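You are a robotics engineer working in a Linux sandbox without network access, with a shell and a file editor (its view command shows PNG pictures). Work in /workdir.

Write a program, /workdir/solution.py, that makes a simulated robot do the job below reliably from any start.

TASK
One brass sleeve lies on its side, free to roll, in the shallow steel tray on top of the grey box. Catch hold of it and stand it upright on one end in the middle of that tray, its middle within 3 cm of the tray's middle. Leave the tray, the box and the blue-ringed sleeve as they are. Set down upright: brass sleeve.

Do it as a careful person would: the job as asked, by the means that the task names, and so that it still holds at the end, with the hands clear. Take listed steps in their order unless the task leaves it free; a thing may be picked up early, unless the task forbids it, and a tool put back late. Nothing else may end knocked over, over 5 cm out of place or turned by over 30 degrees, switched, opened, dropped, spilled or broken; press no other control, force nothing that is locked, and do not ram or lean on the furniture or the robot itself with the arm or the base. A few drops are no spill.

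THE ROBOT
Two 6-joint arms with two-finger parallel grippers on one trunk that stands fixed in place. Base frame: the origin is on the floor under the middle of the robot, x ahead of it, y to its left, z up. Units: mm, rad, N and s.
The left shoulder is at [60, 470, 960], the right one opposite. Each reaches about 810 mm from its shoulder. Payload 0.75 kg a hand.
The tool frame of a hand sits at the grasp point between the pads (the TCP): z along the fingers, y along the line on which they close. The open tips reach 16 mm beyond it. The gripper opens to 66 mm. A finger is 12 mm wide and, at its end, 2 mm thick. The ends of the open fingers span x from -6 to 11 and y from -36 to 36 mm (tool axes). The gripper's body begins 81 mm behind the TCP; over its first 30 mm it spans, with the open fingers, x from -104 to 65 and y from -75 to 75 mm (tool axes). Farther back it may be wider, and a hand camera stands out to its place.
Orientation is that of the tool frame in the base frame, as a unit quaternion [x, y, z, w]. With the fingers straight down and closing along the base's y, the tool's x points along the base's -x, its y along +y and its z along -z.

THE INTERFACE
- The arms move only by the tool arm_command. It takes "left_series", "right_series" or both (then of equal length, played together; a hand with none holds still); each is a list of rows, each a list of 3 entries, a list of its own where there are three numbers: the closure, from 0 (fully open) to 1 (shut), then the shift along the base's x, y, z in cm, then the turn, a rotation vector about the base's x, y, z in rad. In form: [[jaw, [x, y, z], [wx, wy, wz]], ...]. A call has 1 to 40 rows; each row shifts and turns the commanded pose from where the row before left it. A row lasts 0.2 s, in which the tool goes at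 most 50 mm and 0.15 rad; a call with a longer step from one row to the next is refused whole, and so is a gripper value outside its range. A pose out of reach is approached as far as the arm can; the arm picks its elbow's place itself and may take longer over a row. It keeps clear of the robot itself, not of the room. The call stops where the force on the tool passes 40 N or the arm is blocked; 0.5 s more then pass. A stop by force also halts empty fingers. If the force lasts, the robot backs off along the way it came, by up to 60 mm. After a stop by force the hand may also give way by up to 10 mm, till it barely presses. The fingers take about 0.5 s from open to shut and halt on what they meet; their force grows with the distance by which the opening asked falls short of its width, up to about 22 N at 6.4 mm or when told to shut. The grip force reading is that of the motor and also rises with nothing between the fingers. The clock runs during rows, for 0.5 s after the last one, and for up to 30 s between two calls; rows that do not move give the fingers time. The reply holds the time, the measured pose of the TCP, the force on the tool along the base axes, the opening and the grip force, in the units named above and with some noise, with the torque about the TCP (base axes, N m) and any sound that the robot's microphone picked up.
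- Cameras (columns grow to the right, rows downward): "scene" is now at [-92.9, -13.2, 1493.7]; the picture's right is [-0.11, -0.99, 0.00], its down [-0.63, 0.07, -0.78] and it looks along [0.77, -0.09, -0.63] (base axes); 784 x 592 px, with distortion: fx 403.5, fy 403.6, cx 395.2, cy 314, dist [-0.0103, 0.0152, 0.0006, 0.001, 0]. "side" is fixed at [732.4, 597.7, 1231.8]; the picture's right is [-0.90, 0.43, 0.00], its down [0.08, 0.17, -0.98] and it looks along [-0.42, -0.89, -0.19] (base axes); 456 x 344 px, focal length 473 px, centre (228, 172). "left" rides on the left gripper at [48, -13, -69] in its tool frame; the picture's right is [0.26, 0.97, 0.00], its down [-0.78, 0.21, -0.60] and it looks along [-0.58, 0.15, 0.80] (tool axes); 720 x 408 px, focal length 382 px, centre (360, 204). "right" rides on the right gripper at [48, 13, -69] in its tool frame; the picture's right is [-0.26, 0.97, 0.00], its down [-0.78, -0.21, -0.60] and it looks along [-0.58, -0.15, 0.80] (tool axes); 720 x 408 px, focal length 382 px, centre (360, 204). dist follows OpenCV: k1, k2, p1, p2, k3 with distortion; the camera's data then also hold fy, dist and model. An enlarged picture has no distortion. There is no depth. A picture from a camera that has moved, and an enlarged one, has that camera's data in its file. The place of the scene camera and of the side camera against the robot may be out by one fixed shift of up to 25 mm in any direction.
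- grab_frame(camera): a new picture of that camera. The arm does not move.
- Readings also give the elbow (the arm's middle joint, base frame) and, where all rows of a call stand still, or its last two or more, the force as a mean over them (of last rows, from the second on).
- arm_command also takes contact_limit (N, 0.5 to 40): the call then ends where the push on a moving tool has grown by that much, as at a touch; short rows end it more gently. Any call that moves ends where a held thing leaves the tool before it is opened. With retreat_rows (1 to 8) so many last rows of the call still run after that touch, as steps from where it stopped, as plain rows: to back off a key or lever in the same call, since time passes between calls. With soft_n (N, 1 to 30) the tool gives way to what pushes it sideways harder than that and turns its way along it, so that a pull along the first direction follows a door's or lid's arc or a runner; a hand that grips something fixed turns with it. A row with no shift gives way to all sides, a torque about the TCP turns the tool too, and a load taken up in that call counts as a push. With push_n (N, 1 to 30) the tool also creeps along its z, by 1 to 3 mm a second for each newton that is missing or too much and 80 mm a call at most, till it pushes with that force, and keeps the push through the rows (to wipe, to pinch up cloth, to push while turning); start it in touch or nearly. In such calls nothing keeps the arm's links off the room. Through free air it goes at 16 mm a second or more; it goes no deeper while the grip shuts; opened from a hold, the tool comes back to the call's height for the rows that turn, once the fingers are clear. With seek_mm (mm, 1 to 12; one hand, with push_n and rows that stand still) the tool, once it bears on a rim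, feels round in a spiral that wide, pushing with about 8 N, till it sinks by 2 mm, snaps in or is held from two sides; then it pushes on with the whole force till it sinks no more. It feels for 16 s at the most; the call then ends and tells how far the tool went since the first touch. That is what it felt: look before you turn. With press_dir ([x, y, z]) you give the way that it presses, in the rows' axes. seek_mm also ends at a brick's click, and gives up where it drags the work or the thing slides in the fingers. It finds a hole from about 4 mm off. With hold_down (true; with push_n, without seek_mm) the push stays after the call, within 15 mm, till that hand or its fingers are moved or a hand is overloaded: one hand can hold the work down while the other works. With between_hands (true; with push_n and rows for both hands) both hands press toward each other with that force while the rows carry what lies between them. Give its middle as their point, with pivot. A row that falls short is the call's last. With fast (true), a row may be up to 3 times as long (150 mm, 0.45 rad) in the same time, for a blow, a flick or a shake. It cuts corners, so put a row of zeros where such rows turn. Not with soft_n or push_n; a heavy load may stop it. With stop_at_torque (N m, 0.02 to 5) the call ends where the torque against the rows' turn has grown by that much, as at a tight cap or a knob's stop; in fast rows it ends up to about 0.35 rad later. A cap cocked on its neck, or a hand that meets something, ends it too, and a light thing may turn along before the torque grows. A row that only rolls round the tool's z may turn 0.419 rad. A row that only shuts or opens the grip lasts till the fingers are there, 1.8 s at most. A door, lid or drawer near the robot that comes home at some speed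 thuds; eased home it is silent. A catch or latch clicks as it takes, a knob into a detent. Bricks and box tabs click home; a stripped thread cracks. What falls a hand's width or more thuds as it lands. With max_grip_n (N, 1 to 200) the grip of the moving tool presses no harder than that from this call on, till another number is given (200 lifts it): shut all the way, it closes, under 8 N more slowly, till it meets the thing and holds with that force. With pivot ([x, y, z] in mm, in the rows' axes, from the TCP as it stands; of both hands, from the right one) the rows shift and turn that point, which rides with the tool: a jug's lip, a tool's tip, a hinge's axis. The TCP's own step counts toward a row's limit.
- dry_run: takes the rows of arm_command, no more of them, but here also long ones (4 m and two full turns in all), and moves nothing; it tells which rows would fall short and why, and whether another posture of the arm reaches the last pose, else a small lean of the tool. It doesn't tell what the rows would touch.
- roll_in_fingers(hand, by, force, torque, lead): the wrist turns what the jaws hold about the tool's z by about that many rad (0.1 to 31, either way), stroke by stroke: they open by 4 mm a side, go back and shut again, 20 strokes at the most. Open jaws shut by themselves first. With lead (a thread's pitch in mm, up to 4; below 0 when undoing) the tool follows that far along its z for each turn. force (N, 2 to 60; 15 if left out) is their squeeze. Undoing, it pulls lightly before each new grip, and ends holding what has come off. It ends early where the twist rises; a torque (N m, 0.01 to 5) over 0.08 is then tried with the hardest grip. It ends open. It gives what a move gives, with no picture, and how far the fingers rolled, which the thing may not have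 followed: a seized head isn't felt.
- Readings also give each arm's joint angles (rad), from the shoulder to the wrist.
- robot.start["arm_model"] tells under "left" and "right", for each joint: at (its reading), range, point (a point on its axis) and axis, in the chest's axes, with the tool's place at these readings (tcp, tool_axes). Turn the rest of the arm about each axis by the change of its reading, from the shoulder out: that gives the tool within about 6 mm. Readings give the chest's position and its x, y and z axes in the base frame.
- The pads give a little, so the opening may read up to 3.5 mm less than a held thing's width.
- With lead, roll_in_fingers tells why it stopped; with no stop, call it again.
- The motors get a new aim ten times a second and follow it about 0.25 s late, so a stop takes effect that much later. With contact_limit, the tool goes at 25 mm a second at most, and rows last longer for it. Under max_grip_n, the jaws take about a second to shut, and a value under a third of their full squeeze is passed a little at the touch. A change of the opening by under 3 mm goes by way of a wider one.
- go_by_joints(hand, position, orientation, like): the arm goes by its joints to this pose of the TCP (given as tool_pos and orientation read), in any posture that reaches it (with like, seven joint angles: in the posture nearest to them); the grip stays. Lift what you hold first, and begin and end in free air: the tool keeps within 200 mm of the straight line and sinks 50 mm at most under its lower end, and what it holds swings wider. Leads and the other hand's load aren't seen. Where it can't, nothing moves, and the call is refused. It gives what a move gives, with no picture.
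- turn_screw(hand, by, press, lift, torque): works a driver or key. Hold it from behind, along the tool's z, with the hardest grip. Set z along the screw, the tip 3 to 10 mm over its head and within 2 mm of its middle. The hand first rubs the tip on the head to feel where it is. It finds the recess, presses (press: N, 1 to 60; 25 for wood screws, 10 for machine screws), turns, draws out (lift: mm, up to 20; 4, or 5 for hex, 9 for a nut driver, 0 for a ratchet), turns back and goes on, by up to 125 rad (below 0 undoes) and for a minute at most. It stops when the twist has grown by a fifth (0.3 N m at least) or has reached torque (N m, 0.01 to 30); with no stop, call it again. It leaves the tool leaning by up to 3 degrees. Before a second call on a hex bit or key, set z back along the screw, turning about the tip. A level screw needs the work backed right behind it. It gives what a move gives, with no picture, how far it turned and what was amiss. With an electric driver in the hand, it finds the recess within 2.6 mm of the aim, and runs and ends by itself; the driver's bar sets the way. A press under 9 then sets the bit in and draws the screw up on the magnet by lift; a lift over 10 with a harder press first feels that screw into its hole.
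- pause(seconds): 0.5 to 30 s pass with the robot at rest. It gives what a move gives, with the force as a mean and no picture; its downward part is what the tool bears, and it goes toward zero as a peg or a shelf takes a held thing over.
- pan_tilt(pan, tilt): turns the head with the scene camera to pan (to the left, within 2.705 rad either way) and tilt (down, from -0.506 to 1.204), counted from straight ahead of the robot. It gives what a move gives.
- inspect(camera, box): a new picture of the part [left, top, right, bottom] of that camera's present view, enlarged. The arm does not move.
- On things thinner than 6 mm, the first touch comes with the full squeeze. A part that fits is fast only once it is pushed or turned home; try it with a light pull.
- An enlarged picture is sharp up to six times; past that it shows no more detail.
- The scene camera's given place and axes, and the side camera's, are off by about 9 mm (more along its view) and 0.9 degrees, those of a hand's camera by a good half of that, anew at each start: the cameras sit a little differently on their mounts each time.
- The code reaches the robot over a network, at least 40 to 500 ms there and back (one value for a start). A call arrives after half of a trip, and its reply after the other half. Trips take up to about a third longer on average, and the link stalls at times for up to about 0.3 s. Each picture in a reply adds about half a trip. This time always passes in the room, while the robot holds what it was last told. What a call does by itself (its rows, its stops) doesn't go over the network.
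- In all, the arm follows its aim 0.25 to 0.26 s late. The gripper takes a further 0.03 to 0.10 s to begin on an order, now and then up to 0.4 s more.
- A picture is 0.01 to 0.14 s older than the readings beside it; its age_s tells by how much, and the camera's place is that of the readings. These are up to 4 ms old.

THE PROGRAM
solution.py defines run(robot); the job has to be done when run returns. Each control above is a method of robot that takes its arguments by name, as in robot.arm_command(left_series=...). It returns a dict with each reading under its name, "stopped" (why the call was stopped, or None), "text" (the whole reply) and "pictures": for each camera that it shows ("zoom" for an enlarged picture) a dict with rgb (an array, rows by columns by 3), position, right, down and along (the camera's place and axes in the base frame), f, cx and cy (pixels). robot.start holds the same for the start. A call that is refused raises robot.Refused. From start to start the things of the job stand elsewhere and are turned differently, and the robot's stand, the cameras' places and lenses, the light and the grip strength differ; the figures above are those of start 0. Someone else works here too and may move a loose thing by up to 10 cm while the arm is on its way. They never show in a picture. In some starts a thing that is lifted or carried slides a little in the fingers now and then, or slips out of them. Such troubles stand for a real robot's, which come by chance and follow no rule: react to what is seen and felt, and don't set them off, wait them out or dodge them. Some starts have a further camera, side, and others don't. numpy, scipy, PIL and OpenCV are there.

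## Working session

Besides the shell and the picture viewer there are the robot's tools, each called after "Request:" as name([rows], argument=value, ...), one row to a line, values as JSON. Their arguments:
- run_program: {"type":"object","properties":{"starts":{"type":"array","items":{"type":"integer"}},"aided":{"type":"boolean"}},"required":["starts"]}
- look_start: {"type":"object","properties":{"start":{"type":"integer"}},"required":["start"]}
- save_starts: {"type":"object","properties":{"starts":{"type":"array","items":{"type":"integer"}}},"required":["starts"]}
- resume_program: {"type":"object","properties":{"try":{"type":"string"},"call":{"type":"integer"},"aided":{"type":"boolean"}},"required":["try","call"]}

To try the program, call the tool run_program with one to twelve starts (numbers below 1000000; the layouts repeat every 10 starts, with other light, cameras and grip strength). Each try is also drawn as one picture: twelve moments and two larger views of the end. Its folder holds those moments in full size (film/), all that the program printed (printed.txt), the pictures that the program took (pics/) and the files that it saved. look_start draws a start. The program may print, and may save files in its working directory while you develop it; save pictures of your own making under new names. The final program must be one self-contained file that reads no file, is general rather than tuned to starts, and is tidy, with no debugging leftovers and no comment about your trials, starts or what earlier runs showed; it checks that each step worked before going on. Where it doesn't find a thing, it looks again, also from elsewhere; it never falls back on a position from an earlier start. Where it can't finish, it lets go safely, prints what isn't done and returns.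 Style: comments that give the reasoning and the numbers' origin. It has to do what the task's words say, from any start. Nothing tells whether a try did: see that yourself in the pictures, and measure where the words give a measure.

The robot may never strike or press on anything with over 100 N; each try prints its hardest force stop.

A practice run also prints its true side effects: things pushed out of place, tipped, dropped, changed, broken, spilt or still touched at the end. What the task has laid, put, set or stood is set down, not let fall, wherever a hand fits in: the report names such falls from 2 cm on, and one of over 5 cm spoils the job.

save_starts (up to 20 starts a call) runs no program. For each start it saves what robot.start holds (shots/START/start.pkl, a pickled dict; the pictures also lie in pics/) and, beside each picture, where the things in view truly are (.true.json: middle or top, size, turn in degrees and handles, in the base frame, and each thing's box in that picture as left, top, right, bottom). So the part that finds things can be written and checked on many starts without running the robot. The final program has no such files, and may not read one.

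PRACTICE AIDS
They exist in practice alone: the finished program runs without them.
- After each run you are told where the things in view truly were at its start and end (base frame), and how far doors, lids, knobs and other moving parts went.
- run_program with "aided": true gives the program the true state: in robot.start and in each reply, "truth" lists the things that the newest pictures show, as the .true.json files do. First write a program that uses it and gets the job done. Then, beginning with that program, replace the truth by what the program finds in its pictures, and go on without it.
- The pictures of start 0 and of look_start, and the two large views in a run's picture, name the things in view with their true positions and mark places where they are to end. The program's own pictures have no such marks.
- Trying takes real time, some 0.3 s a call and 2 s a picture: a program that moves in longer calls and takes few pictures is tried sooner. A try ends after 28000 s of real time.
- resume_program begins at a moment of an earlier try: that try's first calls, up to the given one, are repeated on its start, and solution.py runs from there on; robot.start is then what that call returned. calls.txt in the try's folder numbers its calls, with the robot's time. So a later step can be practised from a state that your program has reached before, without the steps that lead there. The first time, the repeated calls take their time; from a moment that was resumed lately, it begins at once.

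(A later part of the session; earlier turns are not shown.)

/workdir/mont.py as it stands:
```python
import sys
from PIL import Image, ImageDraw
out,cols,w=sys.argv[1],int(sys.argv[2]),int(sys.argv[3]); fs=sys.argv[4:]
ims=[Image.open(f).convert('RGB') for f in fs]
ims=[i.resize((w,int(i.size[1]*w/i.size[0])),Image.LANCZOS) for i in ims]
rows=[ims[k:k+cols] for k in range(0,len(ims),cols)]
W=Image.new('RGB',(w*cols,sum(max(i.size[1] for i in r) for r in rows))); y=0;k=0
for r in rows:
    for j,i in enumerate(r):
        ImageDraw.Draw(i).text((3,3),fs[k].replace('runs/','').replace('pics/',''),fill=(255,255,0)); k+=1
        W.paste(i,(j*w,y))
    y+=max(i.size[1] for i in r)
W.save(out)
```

View /workdir/m.png

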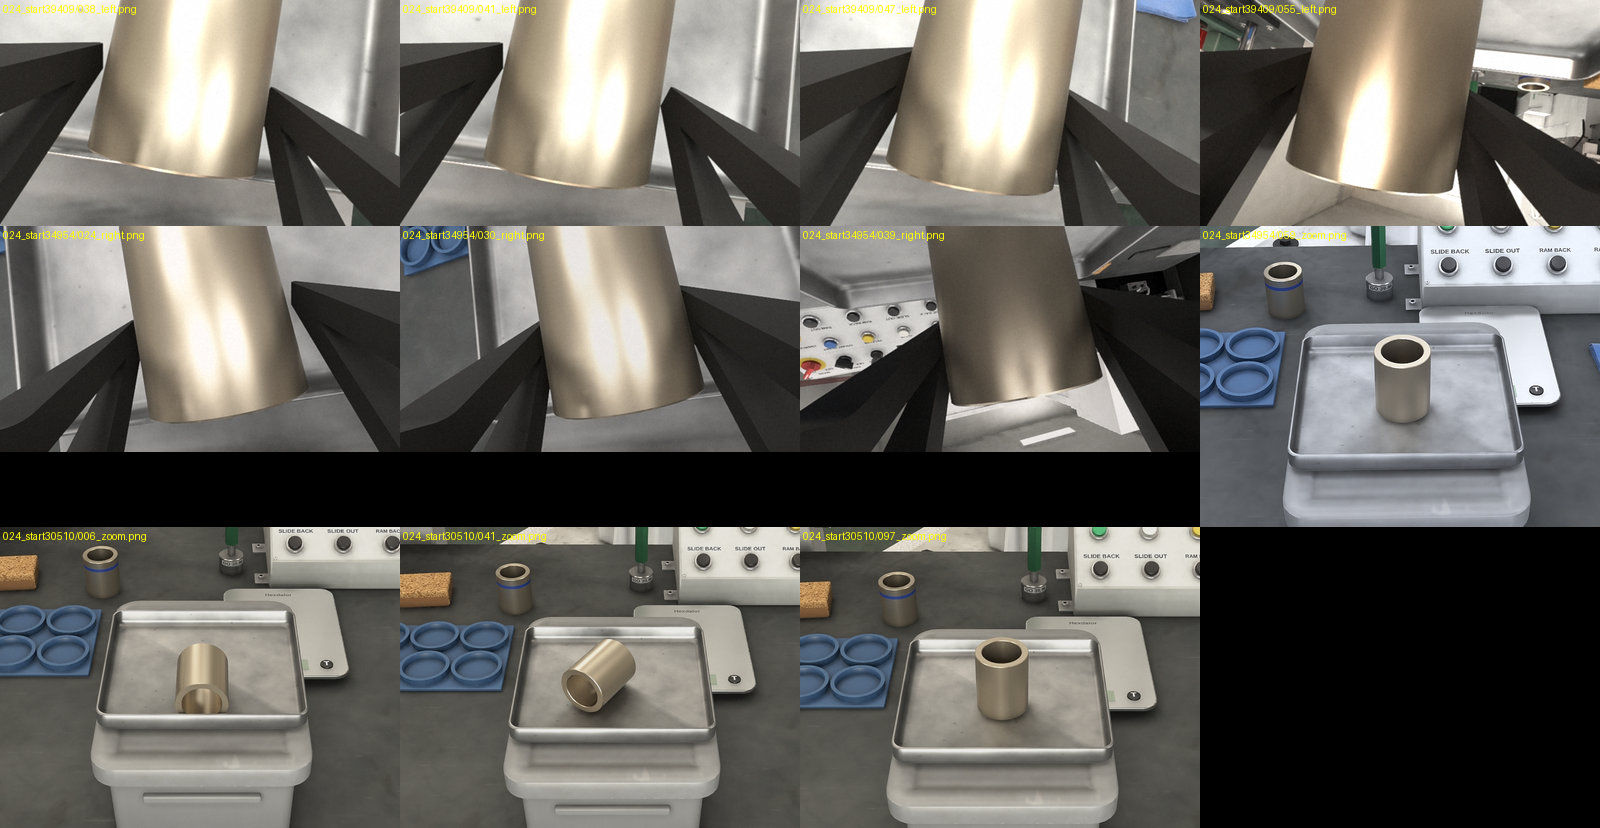

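Request:
run_program(starts=[507130,518241,529352,530463,541574,552685,563796,574807,585918,596029,607135,618243])

```text
start 507130: the program ran to its end; ended at 100 s after 47 calls; force stops 0; side effects: none; picture: runs/025_start507130/film.png
truly, at the start (base frame, mm): brass sleeve middle [515.0, 19.0, 1010.0], turned -90.0 degrees; blank tray top [570.0, 19.0, 983.0], turned -90.0 degrees; steel tray middle [570.0, 19.0, 990.0], turned -90.0 degrees; box lid middle [570.0, 19.0, 967.0], turned 0.0 degrees; shipping box middle [570.0, 19.0, 911.0], turned 0.0 degrees
truly, at the end (base frame, mm): brass sleeve middle [567.0, 19.0, 1017.0], turned 50.0 degrees; blank tray top [570.0, 19.0, 983.0], turned -90.0 degrees; steel tray middle [570.0, 19.0, 990.0], turned -90.0 degrees; box lid middle [570.0, 19.0, 967.0], turned 0.0 degrees
truly, parts that move: parts scale tare button slides from 0 (shut) to 2 (open) mm: -0 at the start, -0 to -0 on the way, -0 at the end; slide back button slides from 0 (shut) to 4 (open) mm: -0 at the start, -0 to -0 on the way, -0 at the end
The sleeve lies 54 mm from the tray's middle.
The sleeve stands 2 mm from the tray's middle.
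Done.

start 518241: the program ran to its end; ended at 108 s after 45 calls; force stops 0; side effects: none; picture: runs/025_start518241/film.png
truly, at the start (base frame, mm): brass sleeve middle [434.0, 0.0, 1010.0], turned -90.0 degrees; blank tray top [489.0, 0.0, 983.0], turned -90.0 degrees; steel tray middle [489.0, 0.0, 990.0], turned -90.0 degrees; box lid middle [489.0, 0.0, 967.0], turned 0.0 degrees; shipping box middle [489.0, 0.0, 911.0], turned 0.0 degrees
truly, at the end (base frame, mm): brass sleeve middle [485.0, -1.0, 1017.0], turned 78.0 degrees; blank tray top [489.0, 0.0, 983.0], turned -90.0 degrees; steel tray middle [489.0, 0.0, 990.0], turned -90.0 degrees; box lid middle [489.0, 0.0, 967.0], turned 0.0 degrees; shipping box middle [489.0, 0.0, 911.0], turned 0.0 degrees
truly, parts that move: parts scale tare button slides from 0 (shut) to 2 (open) mm: -0 at the start, -0 to -0 on the way, -0 at the end
The sleeve lies 53 mm from the tray's middle.
The sleeve stands 3 mm from the tray's middle.
Done.

start 529352: the program ran to its end; ended at 96 s after 49 calls; force stops 0; side effects: none; picture: runs/025_start529352/film.png
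truly, at the start (base frame, mm): brass sleeve middle [465.0, 6.0, 1010.0], turned -90.0 degrees; blank tray top [520.0, 6.0, 983.0], turned -90.0 degrees; steel tray middle [520.0, 6.0, 990.0], turned -90.0 degrees; box lid middle [520.0, 6.0, 967.0], turned 0.0 degrees; shipping box middle [520.0, 6.0, 911.0], turned 0.0 degrees; parts scale tare button middle [679.0, -159.0, 869.0], slid to -0.0 (shut 0.0, open 2.0)
truly, at the end (base frame, mm): brass sleeve middle [517.0, 2.0, 1017.0], turned 102.0 degrees; blank tray top [520.0, 6.0, 983.0], turned -90.0 degrees; steel tray middle [520.0, 6.0, 990.0], turned -90.0 degrees; box lid middle [520.0, 6.0, 967.0], turned 0.0 degrees; shipping box middle [520.0, 6.0, 911.0], turned 0.0 degrees
truly, parts that move: parts scale tare button slides from 0 (shut) to 2 (open) mm: -0 at the start, -0 to -0 on the way, -0 at the end; slide back button slides from 0 (shut) to 4 (open) mm: -0 at the start, -0 to -0 on the way, -0 at the end
The sleeve lies 54 mm from the tray's middle.
The sleeve stands 4 mm from the tray's middle.
Done.

start 530463: the program ran to its end; ended at 101 s after 46 calls; force stops 0; side effects: none; picture: runs/025_start530463/film.png
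truly, at the start (base frame, mm): brass sleeve middle [465.0, -34.0, 1010.0], turned -90.0 degrees; blank tray top [520.0, -34.0, 983.0], turned -90.0 degrees; steel tray middle [520.0, -34.0, 990.0], turned -90.0 degrees; box lid middle [520.0, -34.0, 967.0], turned 0.0 degrees; shipping box middle [520.0, -34.0, 911.0], turned 0.0 degrees
truly, at the end (base frame, mm): brass sleeve middle [518.0, -33.0, 1017.0], turned 103.0 degrees; blank tray top [520.0, -34.0, 983.0], turned -90.0 degrees; steel tray middle [520.0, -34.0, 990.0], turned -90.0 degrees; box lid middle [520.0, -34.0, 967.0], turned 0.0 degrees; shipping box middle [520.0, -34.0, 911.0], turned 0.0 degrees
truly, parts that move: parts scale tare button slides from 0 (shut) to 2 (open) mm: -0 at the start, -0 to -0 on the way, -0 at the end; slide back button slides from 0 (shut) to 4 (open) mm: -0 at the start, -0 to -0 on the way, -0 at the end; slide out button slides from 0 (shut) to 4 (open) mm: -0 at the start, -0 to -0 on the way, -0 at the end
The sleeve lies 56 mm from the tray's middle.
The sleeve stands 4 mm from the tray's middle.
Done.

start 541574: the program ran to its end; ended at 133 s after 52 calls; force stops 0; side effects: none; picture: runs/025_start541574/film.png
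truly, at the start (base frame, mm): brass sleeve middle [490.0, 0.0, 1010.0], turned -90.0 degrees; blank tray top [545.0, 0.0, 983.0], turned -90.0 degrees; steel tray middle [545.0, 0.0, 990.0], turned -90.0 degrees; box lid middle [545.0, 0.0, 967.0], turned 0.0 degrees; shipping box middle [545.0, 0.0, 911.0], turned 0.0 degrees
truly, at the end (base frame, mm): brass sleeve middle [542.0, 3.0, 1017.0], turned 70.0 degrees; blank tray top [545.0, 0.0, 983.0], turned -90.0 degrees; steel tray middle [545.0, 0.0, 990.0], turned -90.0 degrees; box lid middle [545.0, 0.0, 967.0], turned 0.0 degrees
truly, parts that move: parts scale tare button slides from 0 (shut) to 2 (open) mm: -0 at the start, -0 to -0 on the way, -0 at the end; slide back button slides from 0 (shut) to 4 (open) mm: -0 at the start, -0 to -0 on the way, -0 at the end; slide out button slides from 0 (shut) to 4 (open) mm: -0 at the start, -0 to -0 on the way, -0 at the end; cycle start button slides from 0 (shut) to 4 (open) mm: -0 at the start, -0 to -0 on the way, -0 at the end
The sleeve lies 55 mm from the tray's middle.
The sleeve stands 4 mm from the tray's middle.
Done.

start 552685: the program ran to its end; ended at 105 s after 51 calls; force stops 0; side effects: none; picture: runs/025_start552685/film.png
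truly, at the start (base frame, mm): brass sleeve middle [515.0, 33.0, 1010.0], turned -90.0 degrees; blank tray top [570.0, 33.0, 983.0], turned -90.0 degrees; steel tray middle [570.0, 33.0, 990.0], turned -90.0 degrees; box lid middle [570.0, 33.0, 967.0], turned 0.0 degrees; shipping box middle [570.0, 33.0, 911.0], turned 0.0 degrees
truly, at the end (base frame, mm): brass sleeve middle [566.0, 31.0, 1017.0], turned 75.0 degrees; blank tray top [570.0, 33.0, 983.0], turned -90.0 degrees; steel tray middle [570.0, 33.0, 990.0], turned -90.0 degrees; box lid middle [570.0, 33.0, 967.0], turned 0.0 degrees
truly, parts that move: parts scale tare button slides from 0 (shut) to 2 (open) mm: -0 at the start, -0 to -0 on the way, -0 at the end; slide back button slides from 0 (shut) to 4 (open) mm: -0 at the start, -0 to -0 on the way, -0 at the end; slide out button slides from 0 (shut) to 4 (open) mm: -0 at the start, -0 to -0 on the way, -0 at the end
The sleeve lies 54 mm from the tray's middle.
The sleeve stands 4 mm from the tray's middle.
Done.

start 563796: the program ran to its end; ended at 93 s after 44 calls; force stops 0; side effects: none; picture: runs/025_start563796/film.png
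truly, at the start (base frame, mm): brass sleeve middle [465.0, 63.0, 1010.0], turned -90.0 degrees; blank tray top [520.0, 63.0, 983.0], turned -90.0 degrees; steel tray middle [520.0, 63.0, 990.0], turned -90.0 degrees; box lid middle [520.0, 63.0, 967.0], turned 0.0 degrees; shipping box middle [520.0, 63.0, 911.0], turned 0.0 degrees
truly, at the end (base frame, mm): brass sleeve middle [520.0, 63.0, 1017.0], turned 78.0 degrees; blank tray top [520.0, 63.0, 983.0], turned -90.0 degrees; steel tray middle [520.0, 63.0, 990.0], turned -90.0 degrees; box lid middle [520.0, 63.0, 967.0], turned 0.0 degrees; shipping box middle [520.0, 63.0, 911.0], turned 0.0 degrees
truly, parts that move: parts scale tare button slides from 0 (shut) to 2 (open) mm: -0 at the start, -0 to -0 on the way, -0 at the end; slide back button slides from 0 (shut) to 4 (open) mm: -0 at the start, -0 to -0 on the way, -0 at the end
The sleeve lies 54 mm from the tray's middle.
The sleeve stands 1 mm from the tray's middle.
Done.

start 574807: the program ran to its end; ended at 120 s after 49 calls; force stops 0; side effects: none; picture: runs/025_start574807/film.png
truly, at the start (base frame, mm): brass sleeve middle [415.0, 69.0, 1010.0], turned -90.0 degrees; blank tray top [470.0, 69.0, 983.0], turned -90.0 degrees; steel tray middle [470.0, 69.0, 990.0], turned -90.0 degrees; box lid middle [470.0, 69.0, 967.0], turned 0.0 degrees; shipping box middle [470.0, 69.0, 911.0], turned 0.0 degrees; parts scale tare button middle [629.0, -96.0, 869.0], slid to -0.0 (shut 0.0, open 2.0)
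truly, at the end (base frame, mm): brass sleeve middle [467.0, 70.0, 1017.0], turned 80.0 degrees; blank tray top [470.0, 69.0, 983.0], turned -90.0 degrees; steel tray middle [470.0, 69.0, 990.0], turned -90.0 degrees; box lid middle [470.0, 69.0, 967.0], turned 0.0 degrees; shipping box middle [470.0, 69.0, 911.0], turned 0.0 degrees
truly, parts that move: parts scale tare button slides from 0 (shut) to 2 (open) mm: -0 at the start, -0 to -0 on the way, -0 at the end; slide back button slides from 0 (shut) to 4 (open) mm: -0 at the start, -0 to -0 on the way, -0 at the end; slide out button slides from 0 (shut) to 4 (open) mm: -0 at the start, -0 to -0 on the way, -0 at the end
The sleeve lies 55 mm from the tray's middle.
The sleeve stands 4 mm from the tray's middle.
Done.

start 585918: the program ran to its end; ended at 103 s after 45 calls; force stops 0; side effects: none; picture: runs/025_start585918/film.png
truly, at the start (base frame, mm): brass sleeve middle [515.0, 81.0, 1010.0], turned -90.0 degrees; blank tray top [570.0, 81.0, 983.0], turned -90.0 degrees; steel tray middle [570.0, 81.0, 990.0], turned -90.0 degrees; box lid middle [570.0, 81.0, 967.0], turned 0.0 degrees; shipping box middle [570.0, 81.0, 911.0], turned 0.0 degrees
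truly, at the end (base frame, mm): brass sleeve middle [569.0, 83.0, 1017.0], turned 70.0 degrees; blank tray top [570.0, 81.0, 983.0], turned -90.0 degrees; steel tray middle [570.0, 81.0, 990.0], turned -90.0 degrees; box lid middle [570.0, 81.0, 967.0], turned 0.0 degrees; shipping box middle [570.0, 81.0, 911.0], turned 0.0 degrees
truly, parts that move: parts scale tare button slides from 0 (shut) to 2 (open) mm: -0 at the start, -0 to -0 on the way, -0 at the end; slide back button slides from 0 (shut) to 4 (open) mm: -0 at the start, -0 to -0 on the way, -0 at the end
The sleeve lies 55 mm from the tray's middle.
The sleeve stands 3 mm from the tray's middle.
Done.

start 596029: the program ran to its end; ended at 139 s after 62 calls; force stops 0; side effects: none; picture: runs/025_start596029/film.png
truly, at the start (base frame, mm): brass sleeve middle [515.0, 22.0, 1010.0], turned -90.0 degrees; blank tray top [570.0, 22.0, 983.0], turned -90.0 degrees; steel tray middle [570.0, 22.0, 990.0], turned -90.0 degrees; box lid middle [570.0, 22.0, 967.0], turned 0.0 degrees; shipping box middle [570.0, 22.0, 911.0], turned 0.0 degrees
truly, at the end (base frame, mm): brass sleeve middle [569.0, 25.0, 1017.0], turned 64.0 degrees; blank tray top [570.0, 22.0, 983.0], turned -90.0 degrees; steel tray middle [570.0, 22.0, 990.0], turned -90.0 degrees; box lid middle [570.0, 22.0, 967.0], turned 0.0 degrees
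truly, parts that move: parts scale tare button slides from 0 (shut) to 2 (open) mm: -0 at the start, -0 to -0 on the way, -0 at the end; slide back button slides from 0 (shut) to 4 (open) mm: -0 at the start, -0 to -0 on the way, -0 at the end; slide out button slides from 0 (shut) to 4 (open) mm: -0 at the start, -0 to -0 on the way, -0 at the end
The sleeve lies 55 mm from the tray's middle.
The sleeve stands 3 mm from the tray's middle.
Done.

start 607135: the program ran to its end; ended at 99 s after 49 calls; force stops 0; side effects: none; picture: runs/025_start607135/film.png
truly, at the start (base frame, mm): brass sleeve middle [515.0, 33.0, 1010.0], turned -90.0 degrees; blank tray top [570.0, 33.0, 983.0], turned -90.0 degrees; steel tray middle [570.0, 33.0, 990.0], turned -90.0 degrees; box lid middle [570.0, 33.0, 967.0], turned 0.0 degrees; shipping box middle [570.0, 33.0, 911.0], turned 0.0 degrees
truly, at the end (base frame, mm): brass sleeve middle [578.0, 37.0, 1017.0], turned 57.0 degrees; blank tray top [570.0, 33.0, 983.0], turned -90.0 degrees; steel tray middle [570.0, 33.0, 990.0], turned -90.0 degrees; box lid middle [570.0, 33.0, 967.0], turned 0.0 degrees
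truly, parts that move: parts scale tare button slides from 0 (shut) to 2 (open) mm: -0 at the start, -0 to -0 on the way, -0 at the end; slide back button slides from 0 (shut) to 4 (open) mm: -0 at the start, -0 to -0 on the way, -0 at the end; slide out button slides from 0 (shut) to 4 (open) mm: -0 at the start, -0 to -0 on the way, -0 at the end
The sleeve lies 54 mm from the tray's middle.
The sleeve stands 11 mm from the tray's middle.
Done.

start 618243: the program ran to its end; ended at 94 s after 47 calls; force stops 0; side effects: none; picture: runs/025_start618243/film.png
truly, at the start (base frame, mm): brass sleeve middle [465.0, -34.0, 1010.0], turned -90.0 degrees; blank tray top [520.0, -34.0, 983.0], turned -90.0 degrees; steel tray middle [520.0, -34.0, 990.0], turned -90.0 degrees; box lid middle [520.0, -34.0, 967.0], turned 0.0 degrees; shipping box middle [520.0, -34.0, 911.0], turned 0.0 degrees
truly, at the end (base frame, mm): brass sleeve middle [516.0, -37.0, 1017.0], turned 104.0 degrees; blank tray top [520.0, -34.0, 983.0], turned -90.0 degrees; steel tray middle [520.0, -34.0, 990.0], turned -90.0 degrees; box lid middle [520.0, -34.0, 967.0], turned 0.0 degrees; shipping box middle [520.0, -34.0, 911.0], turned 0.0 degrees
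truly, parts that move: parts scale tare button slides from 0 (shut) to 2 (open) mm: -0 at the start, -0 to -0 on the way, -0 at the end; slide back button slides from 0 (shut) to 4 (open) mm: -0 at the start, -0 to -0 on the way, -0 at the end; slide out button slides from 0 (shut) to 4 (open) mm: -0 at the start, -0 to -0 on the way, -0 at the end
The sleeve lies 53 mm from the tray's middle.
The sleeve stands 3 mm from the tray's middle.
Done.
```

```bash
cd /workdir && cmp solution.py runs/025_start618243/solution.py && cmp solution.py runs/024_start30510/solution.py && echo same; grep -c -i "truth\|pickle\|imwrite\|open(" solution.py; python mont.py m.png 6 265 $(for d in runs/024_* runs/025_*; do n=$(basename $(ls $d/pics/*_scene.png | tail -1) | cut -c1-3); printf "$d/pics/%03d_zoom.png " $((10#$n+1)); done)
```

```text
same
0
```

View /workdir/m.png

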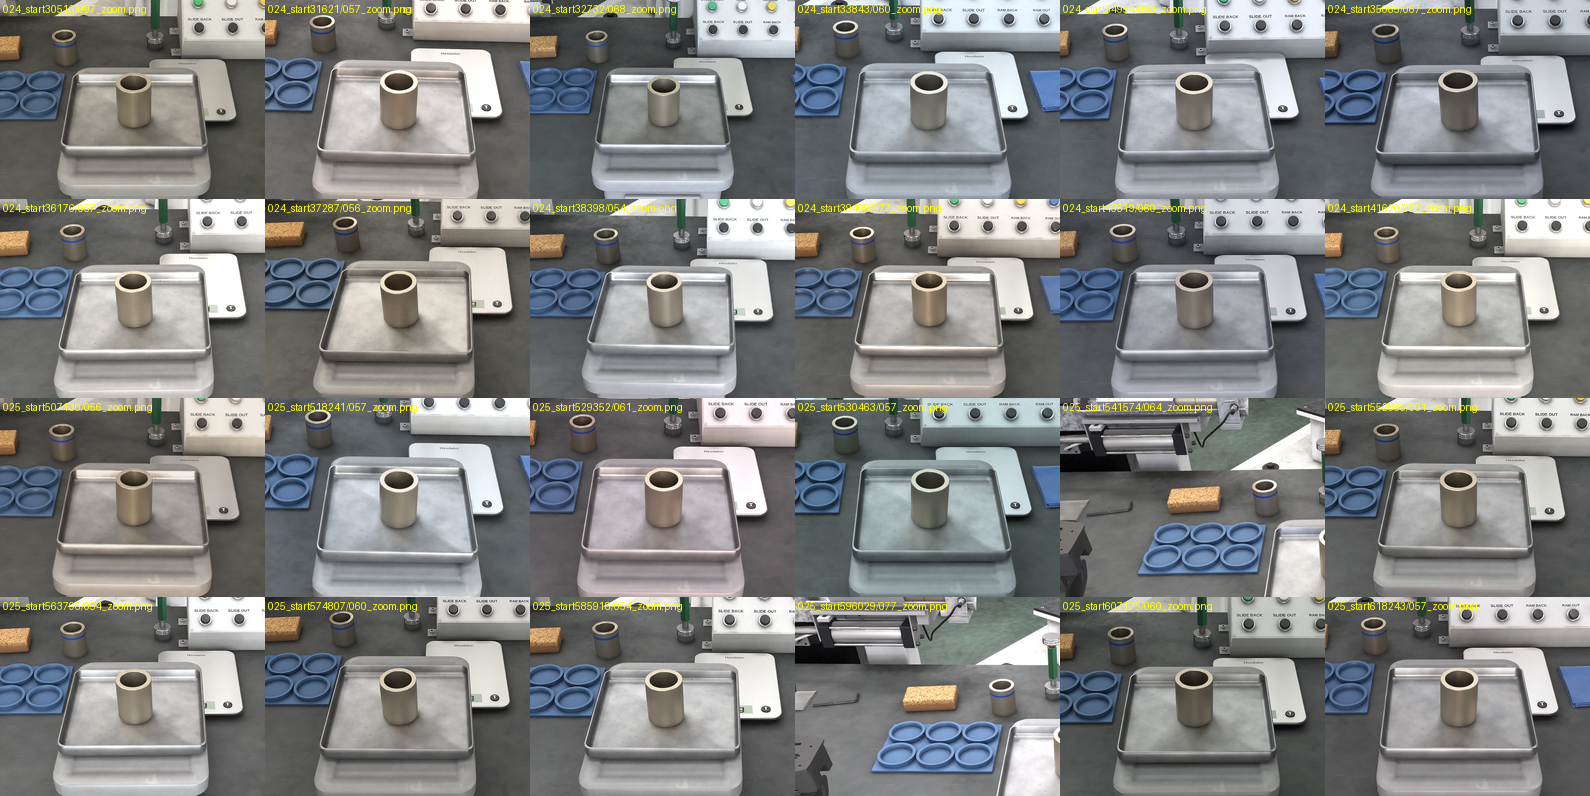

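```bash
cd /workdir && python mont.py m.png 2 400 runs/025_start541574/pics/065_zoom.png runs/025_start596029/pics/078_zoom.png
```

```text
(no output)
```

View /workdir/m.png

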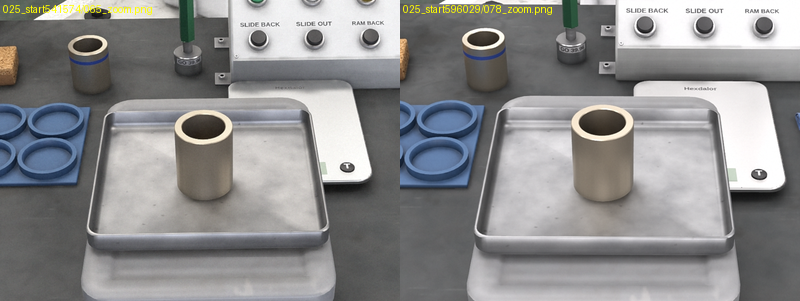

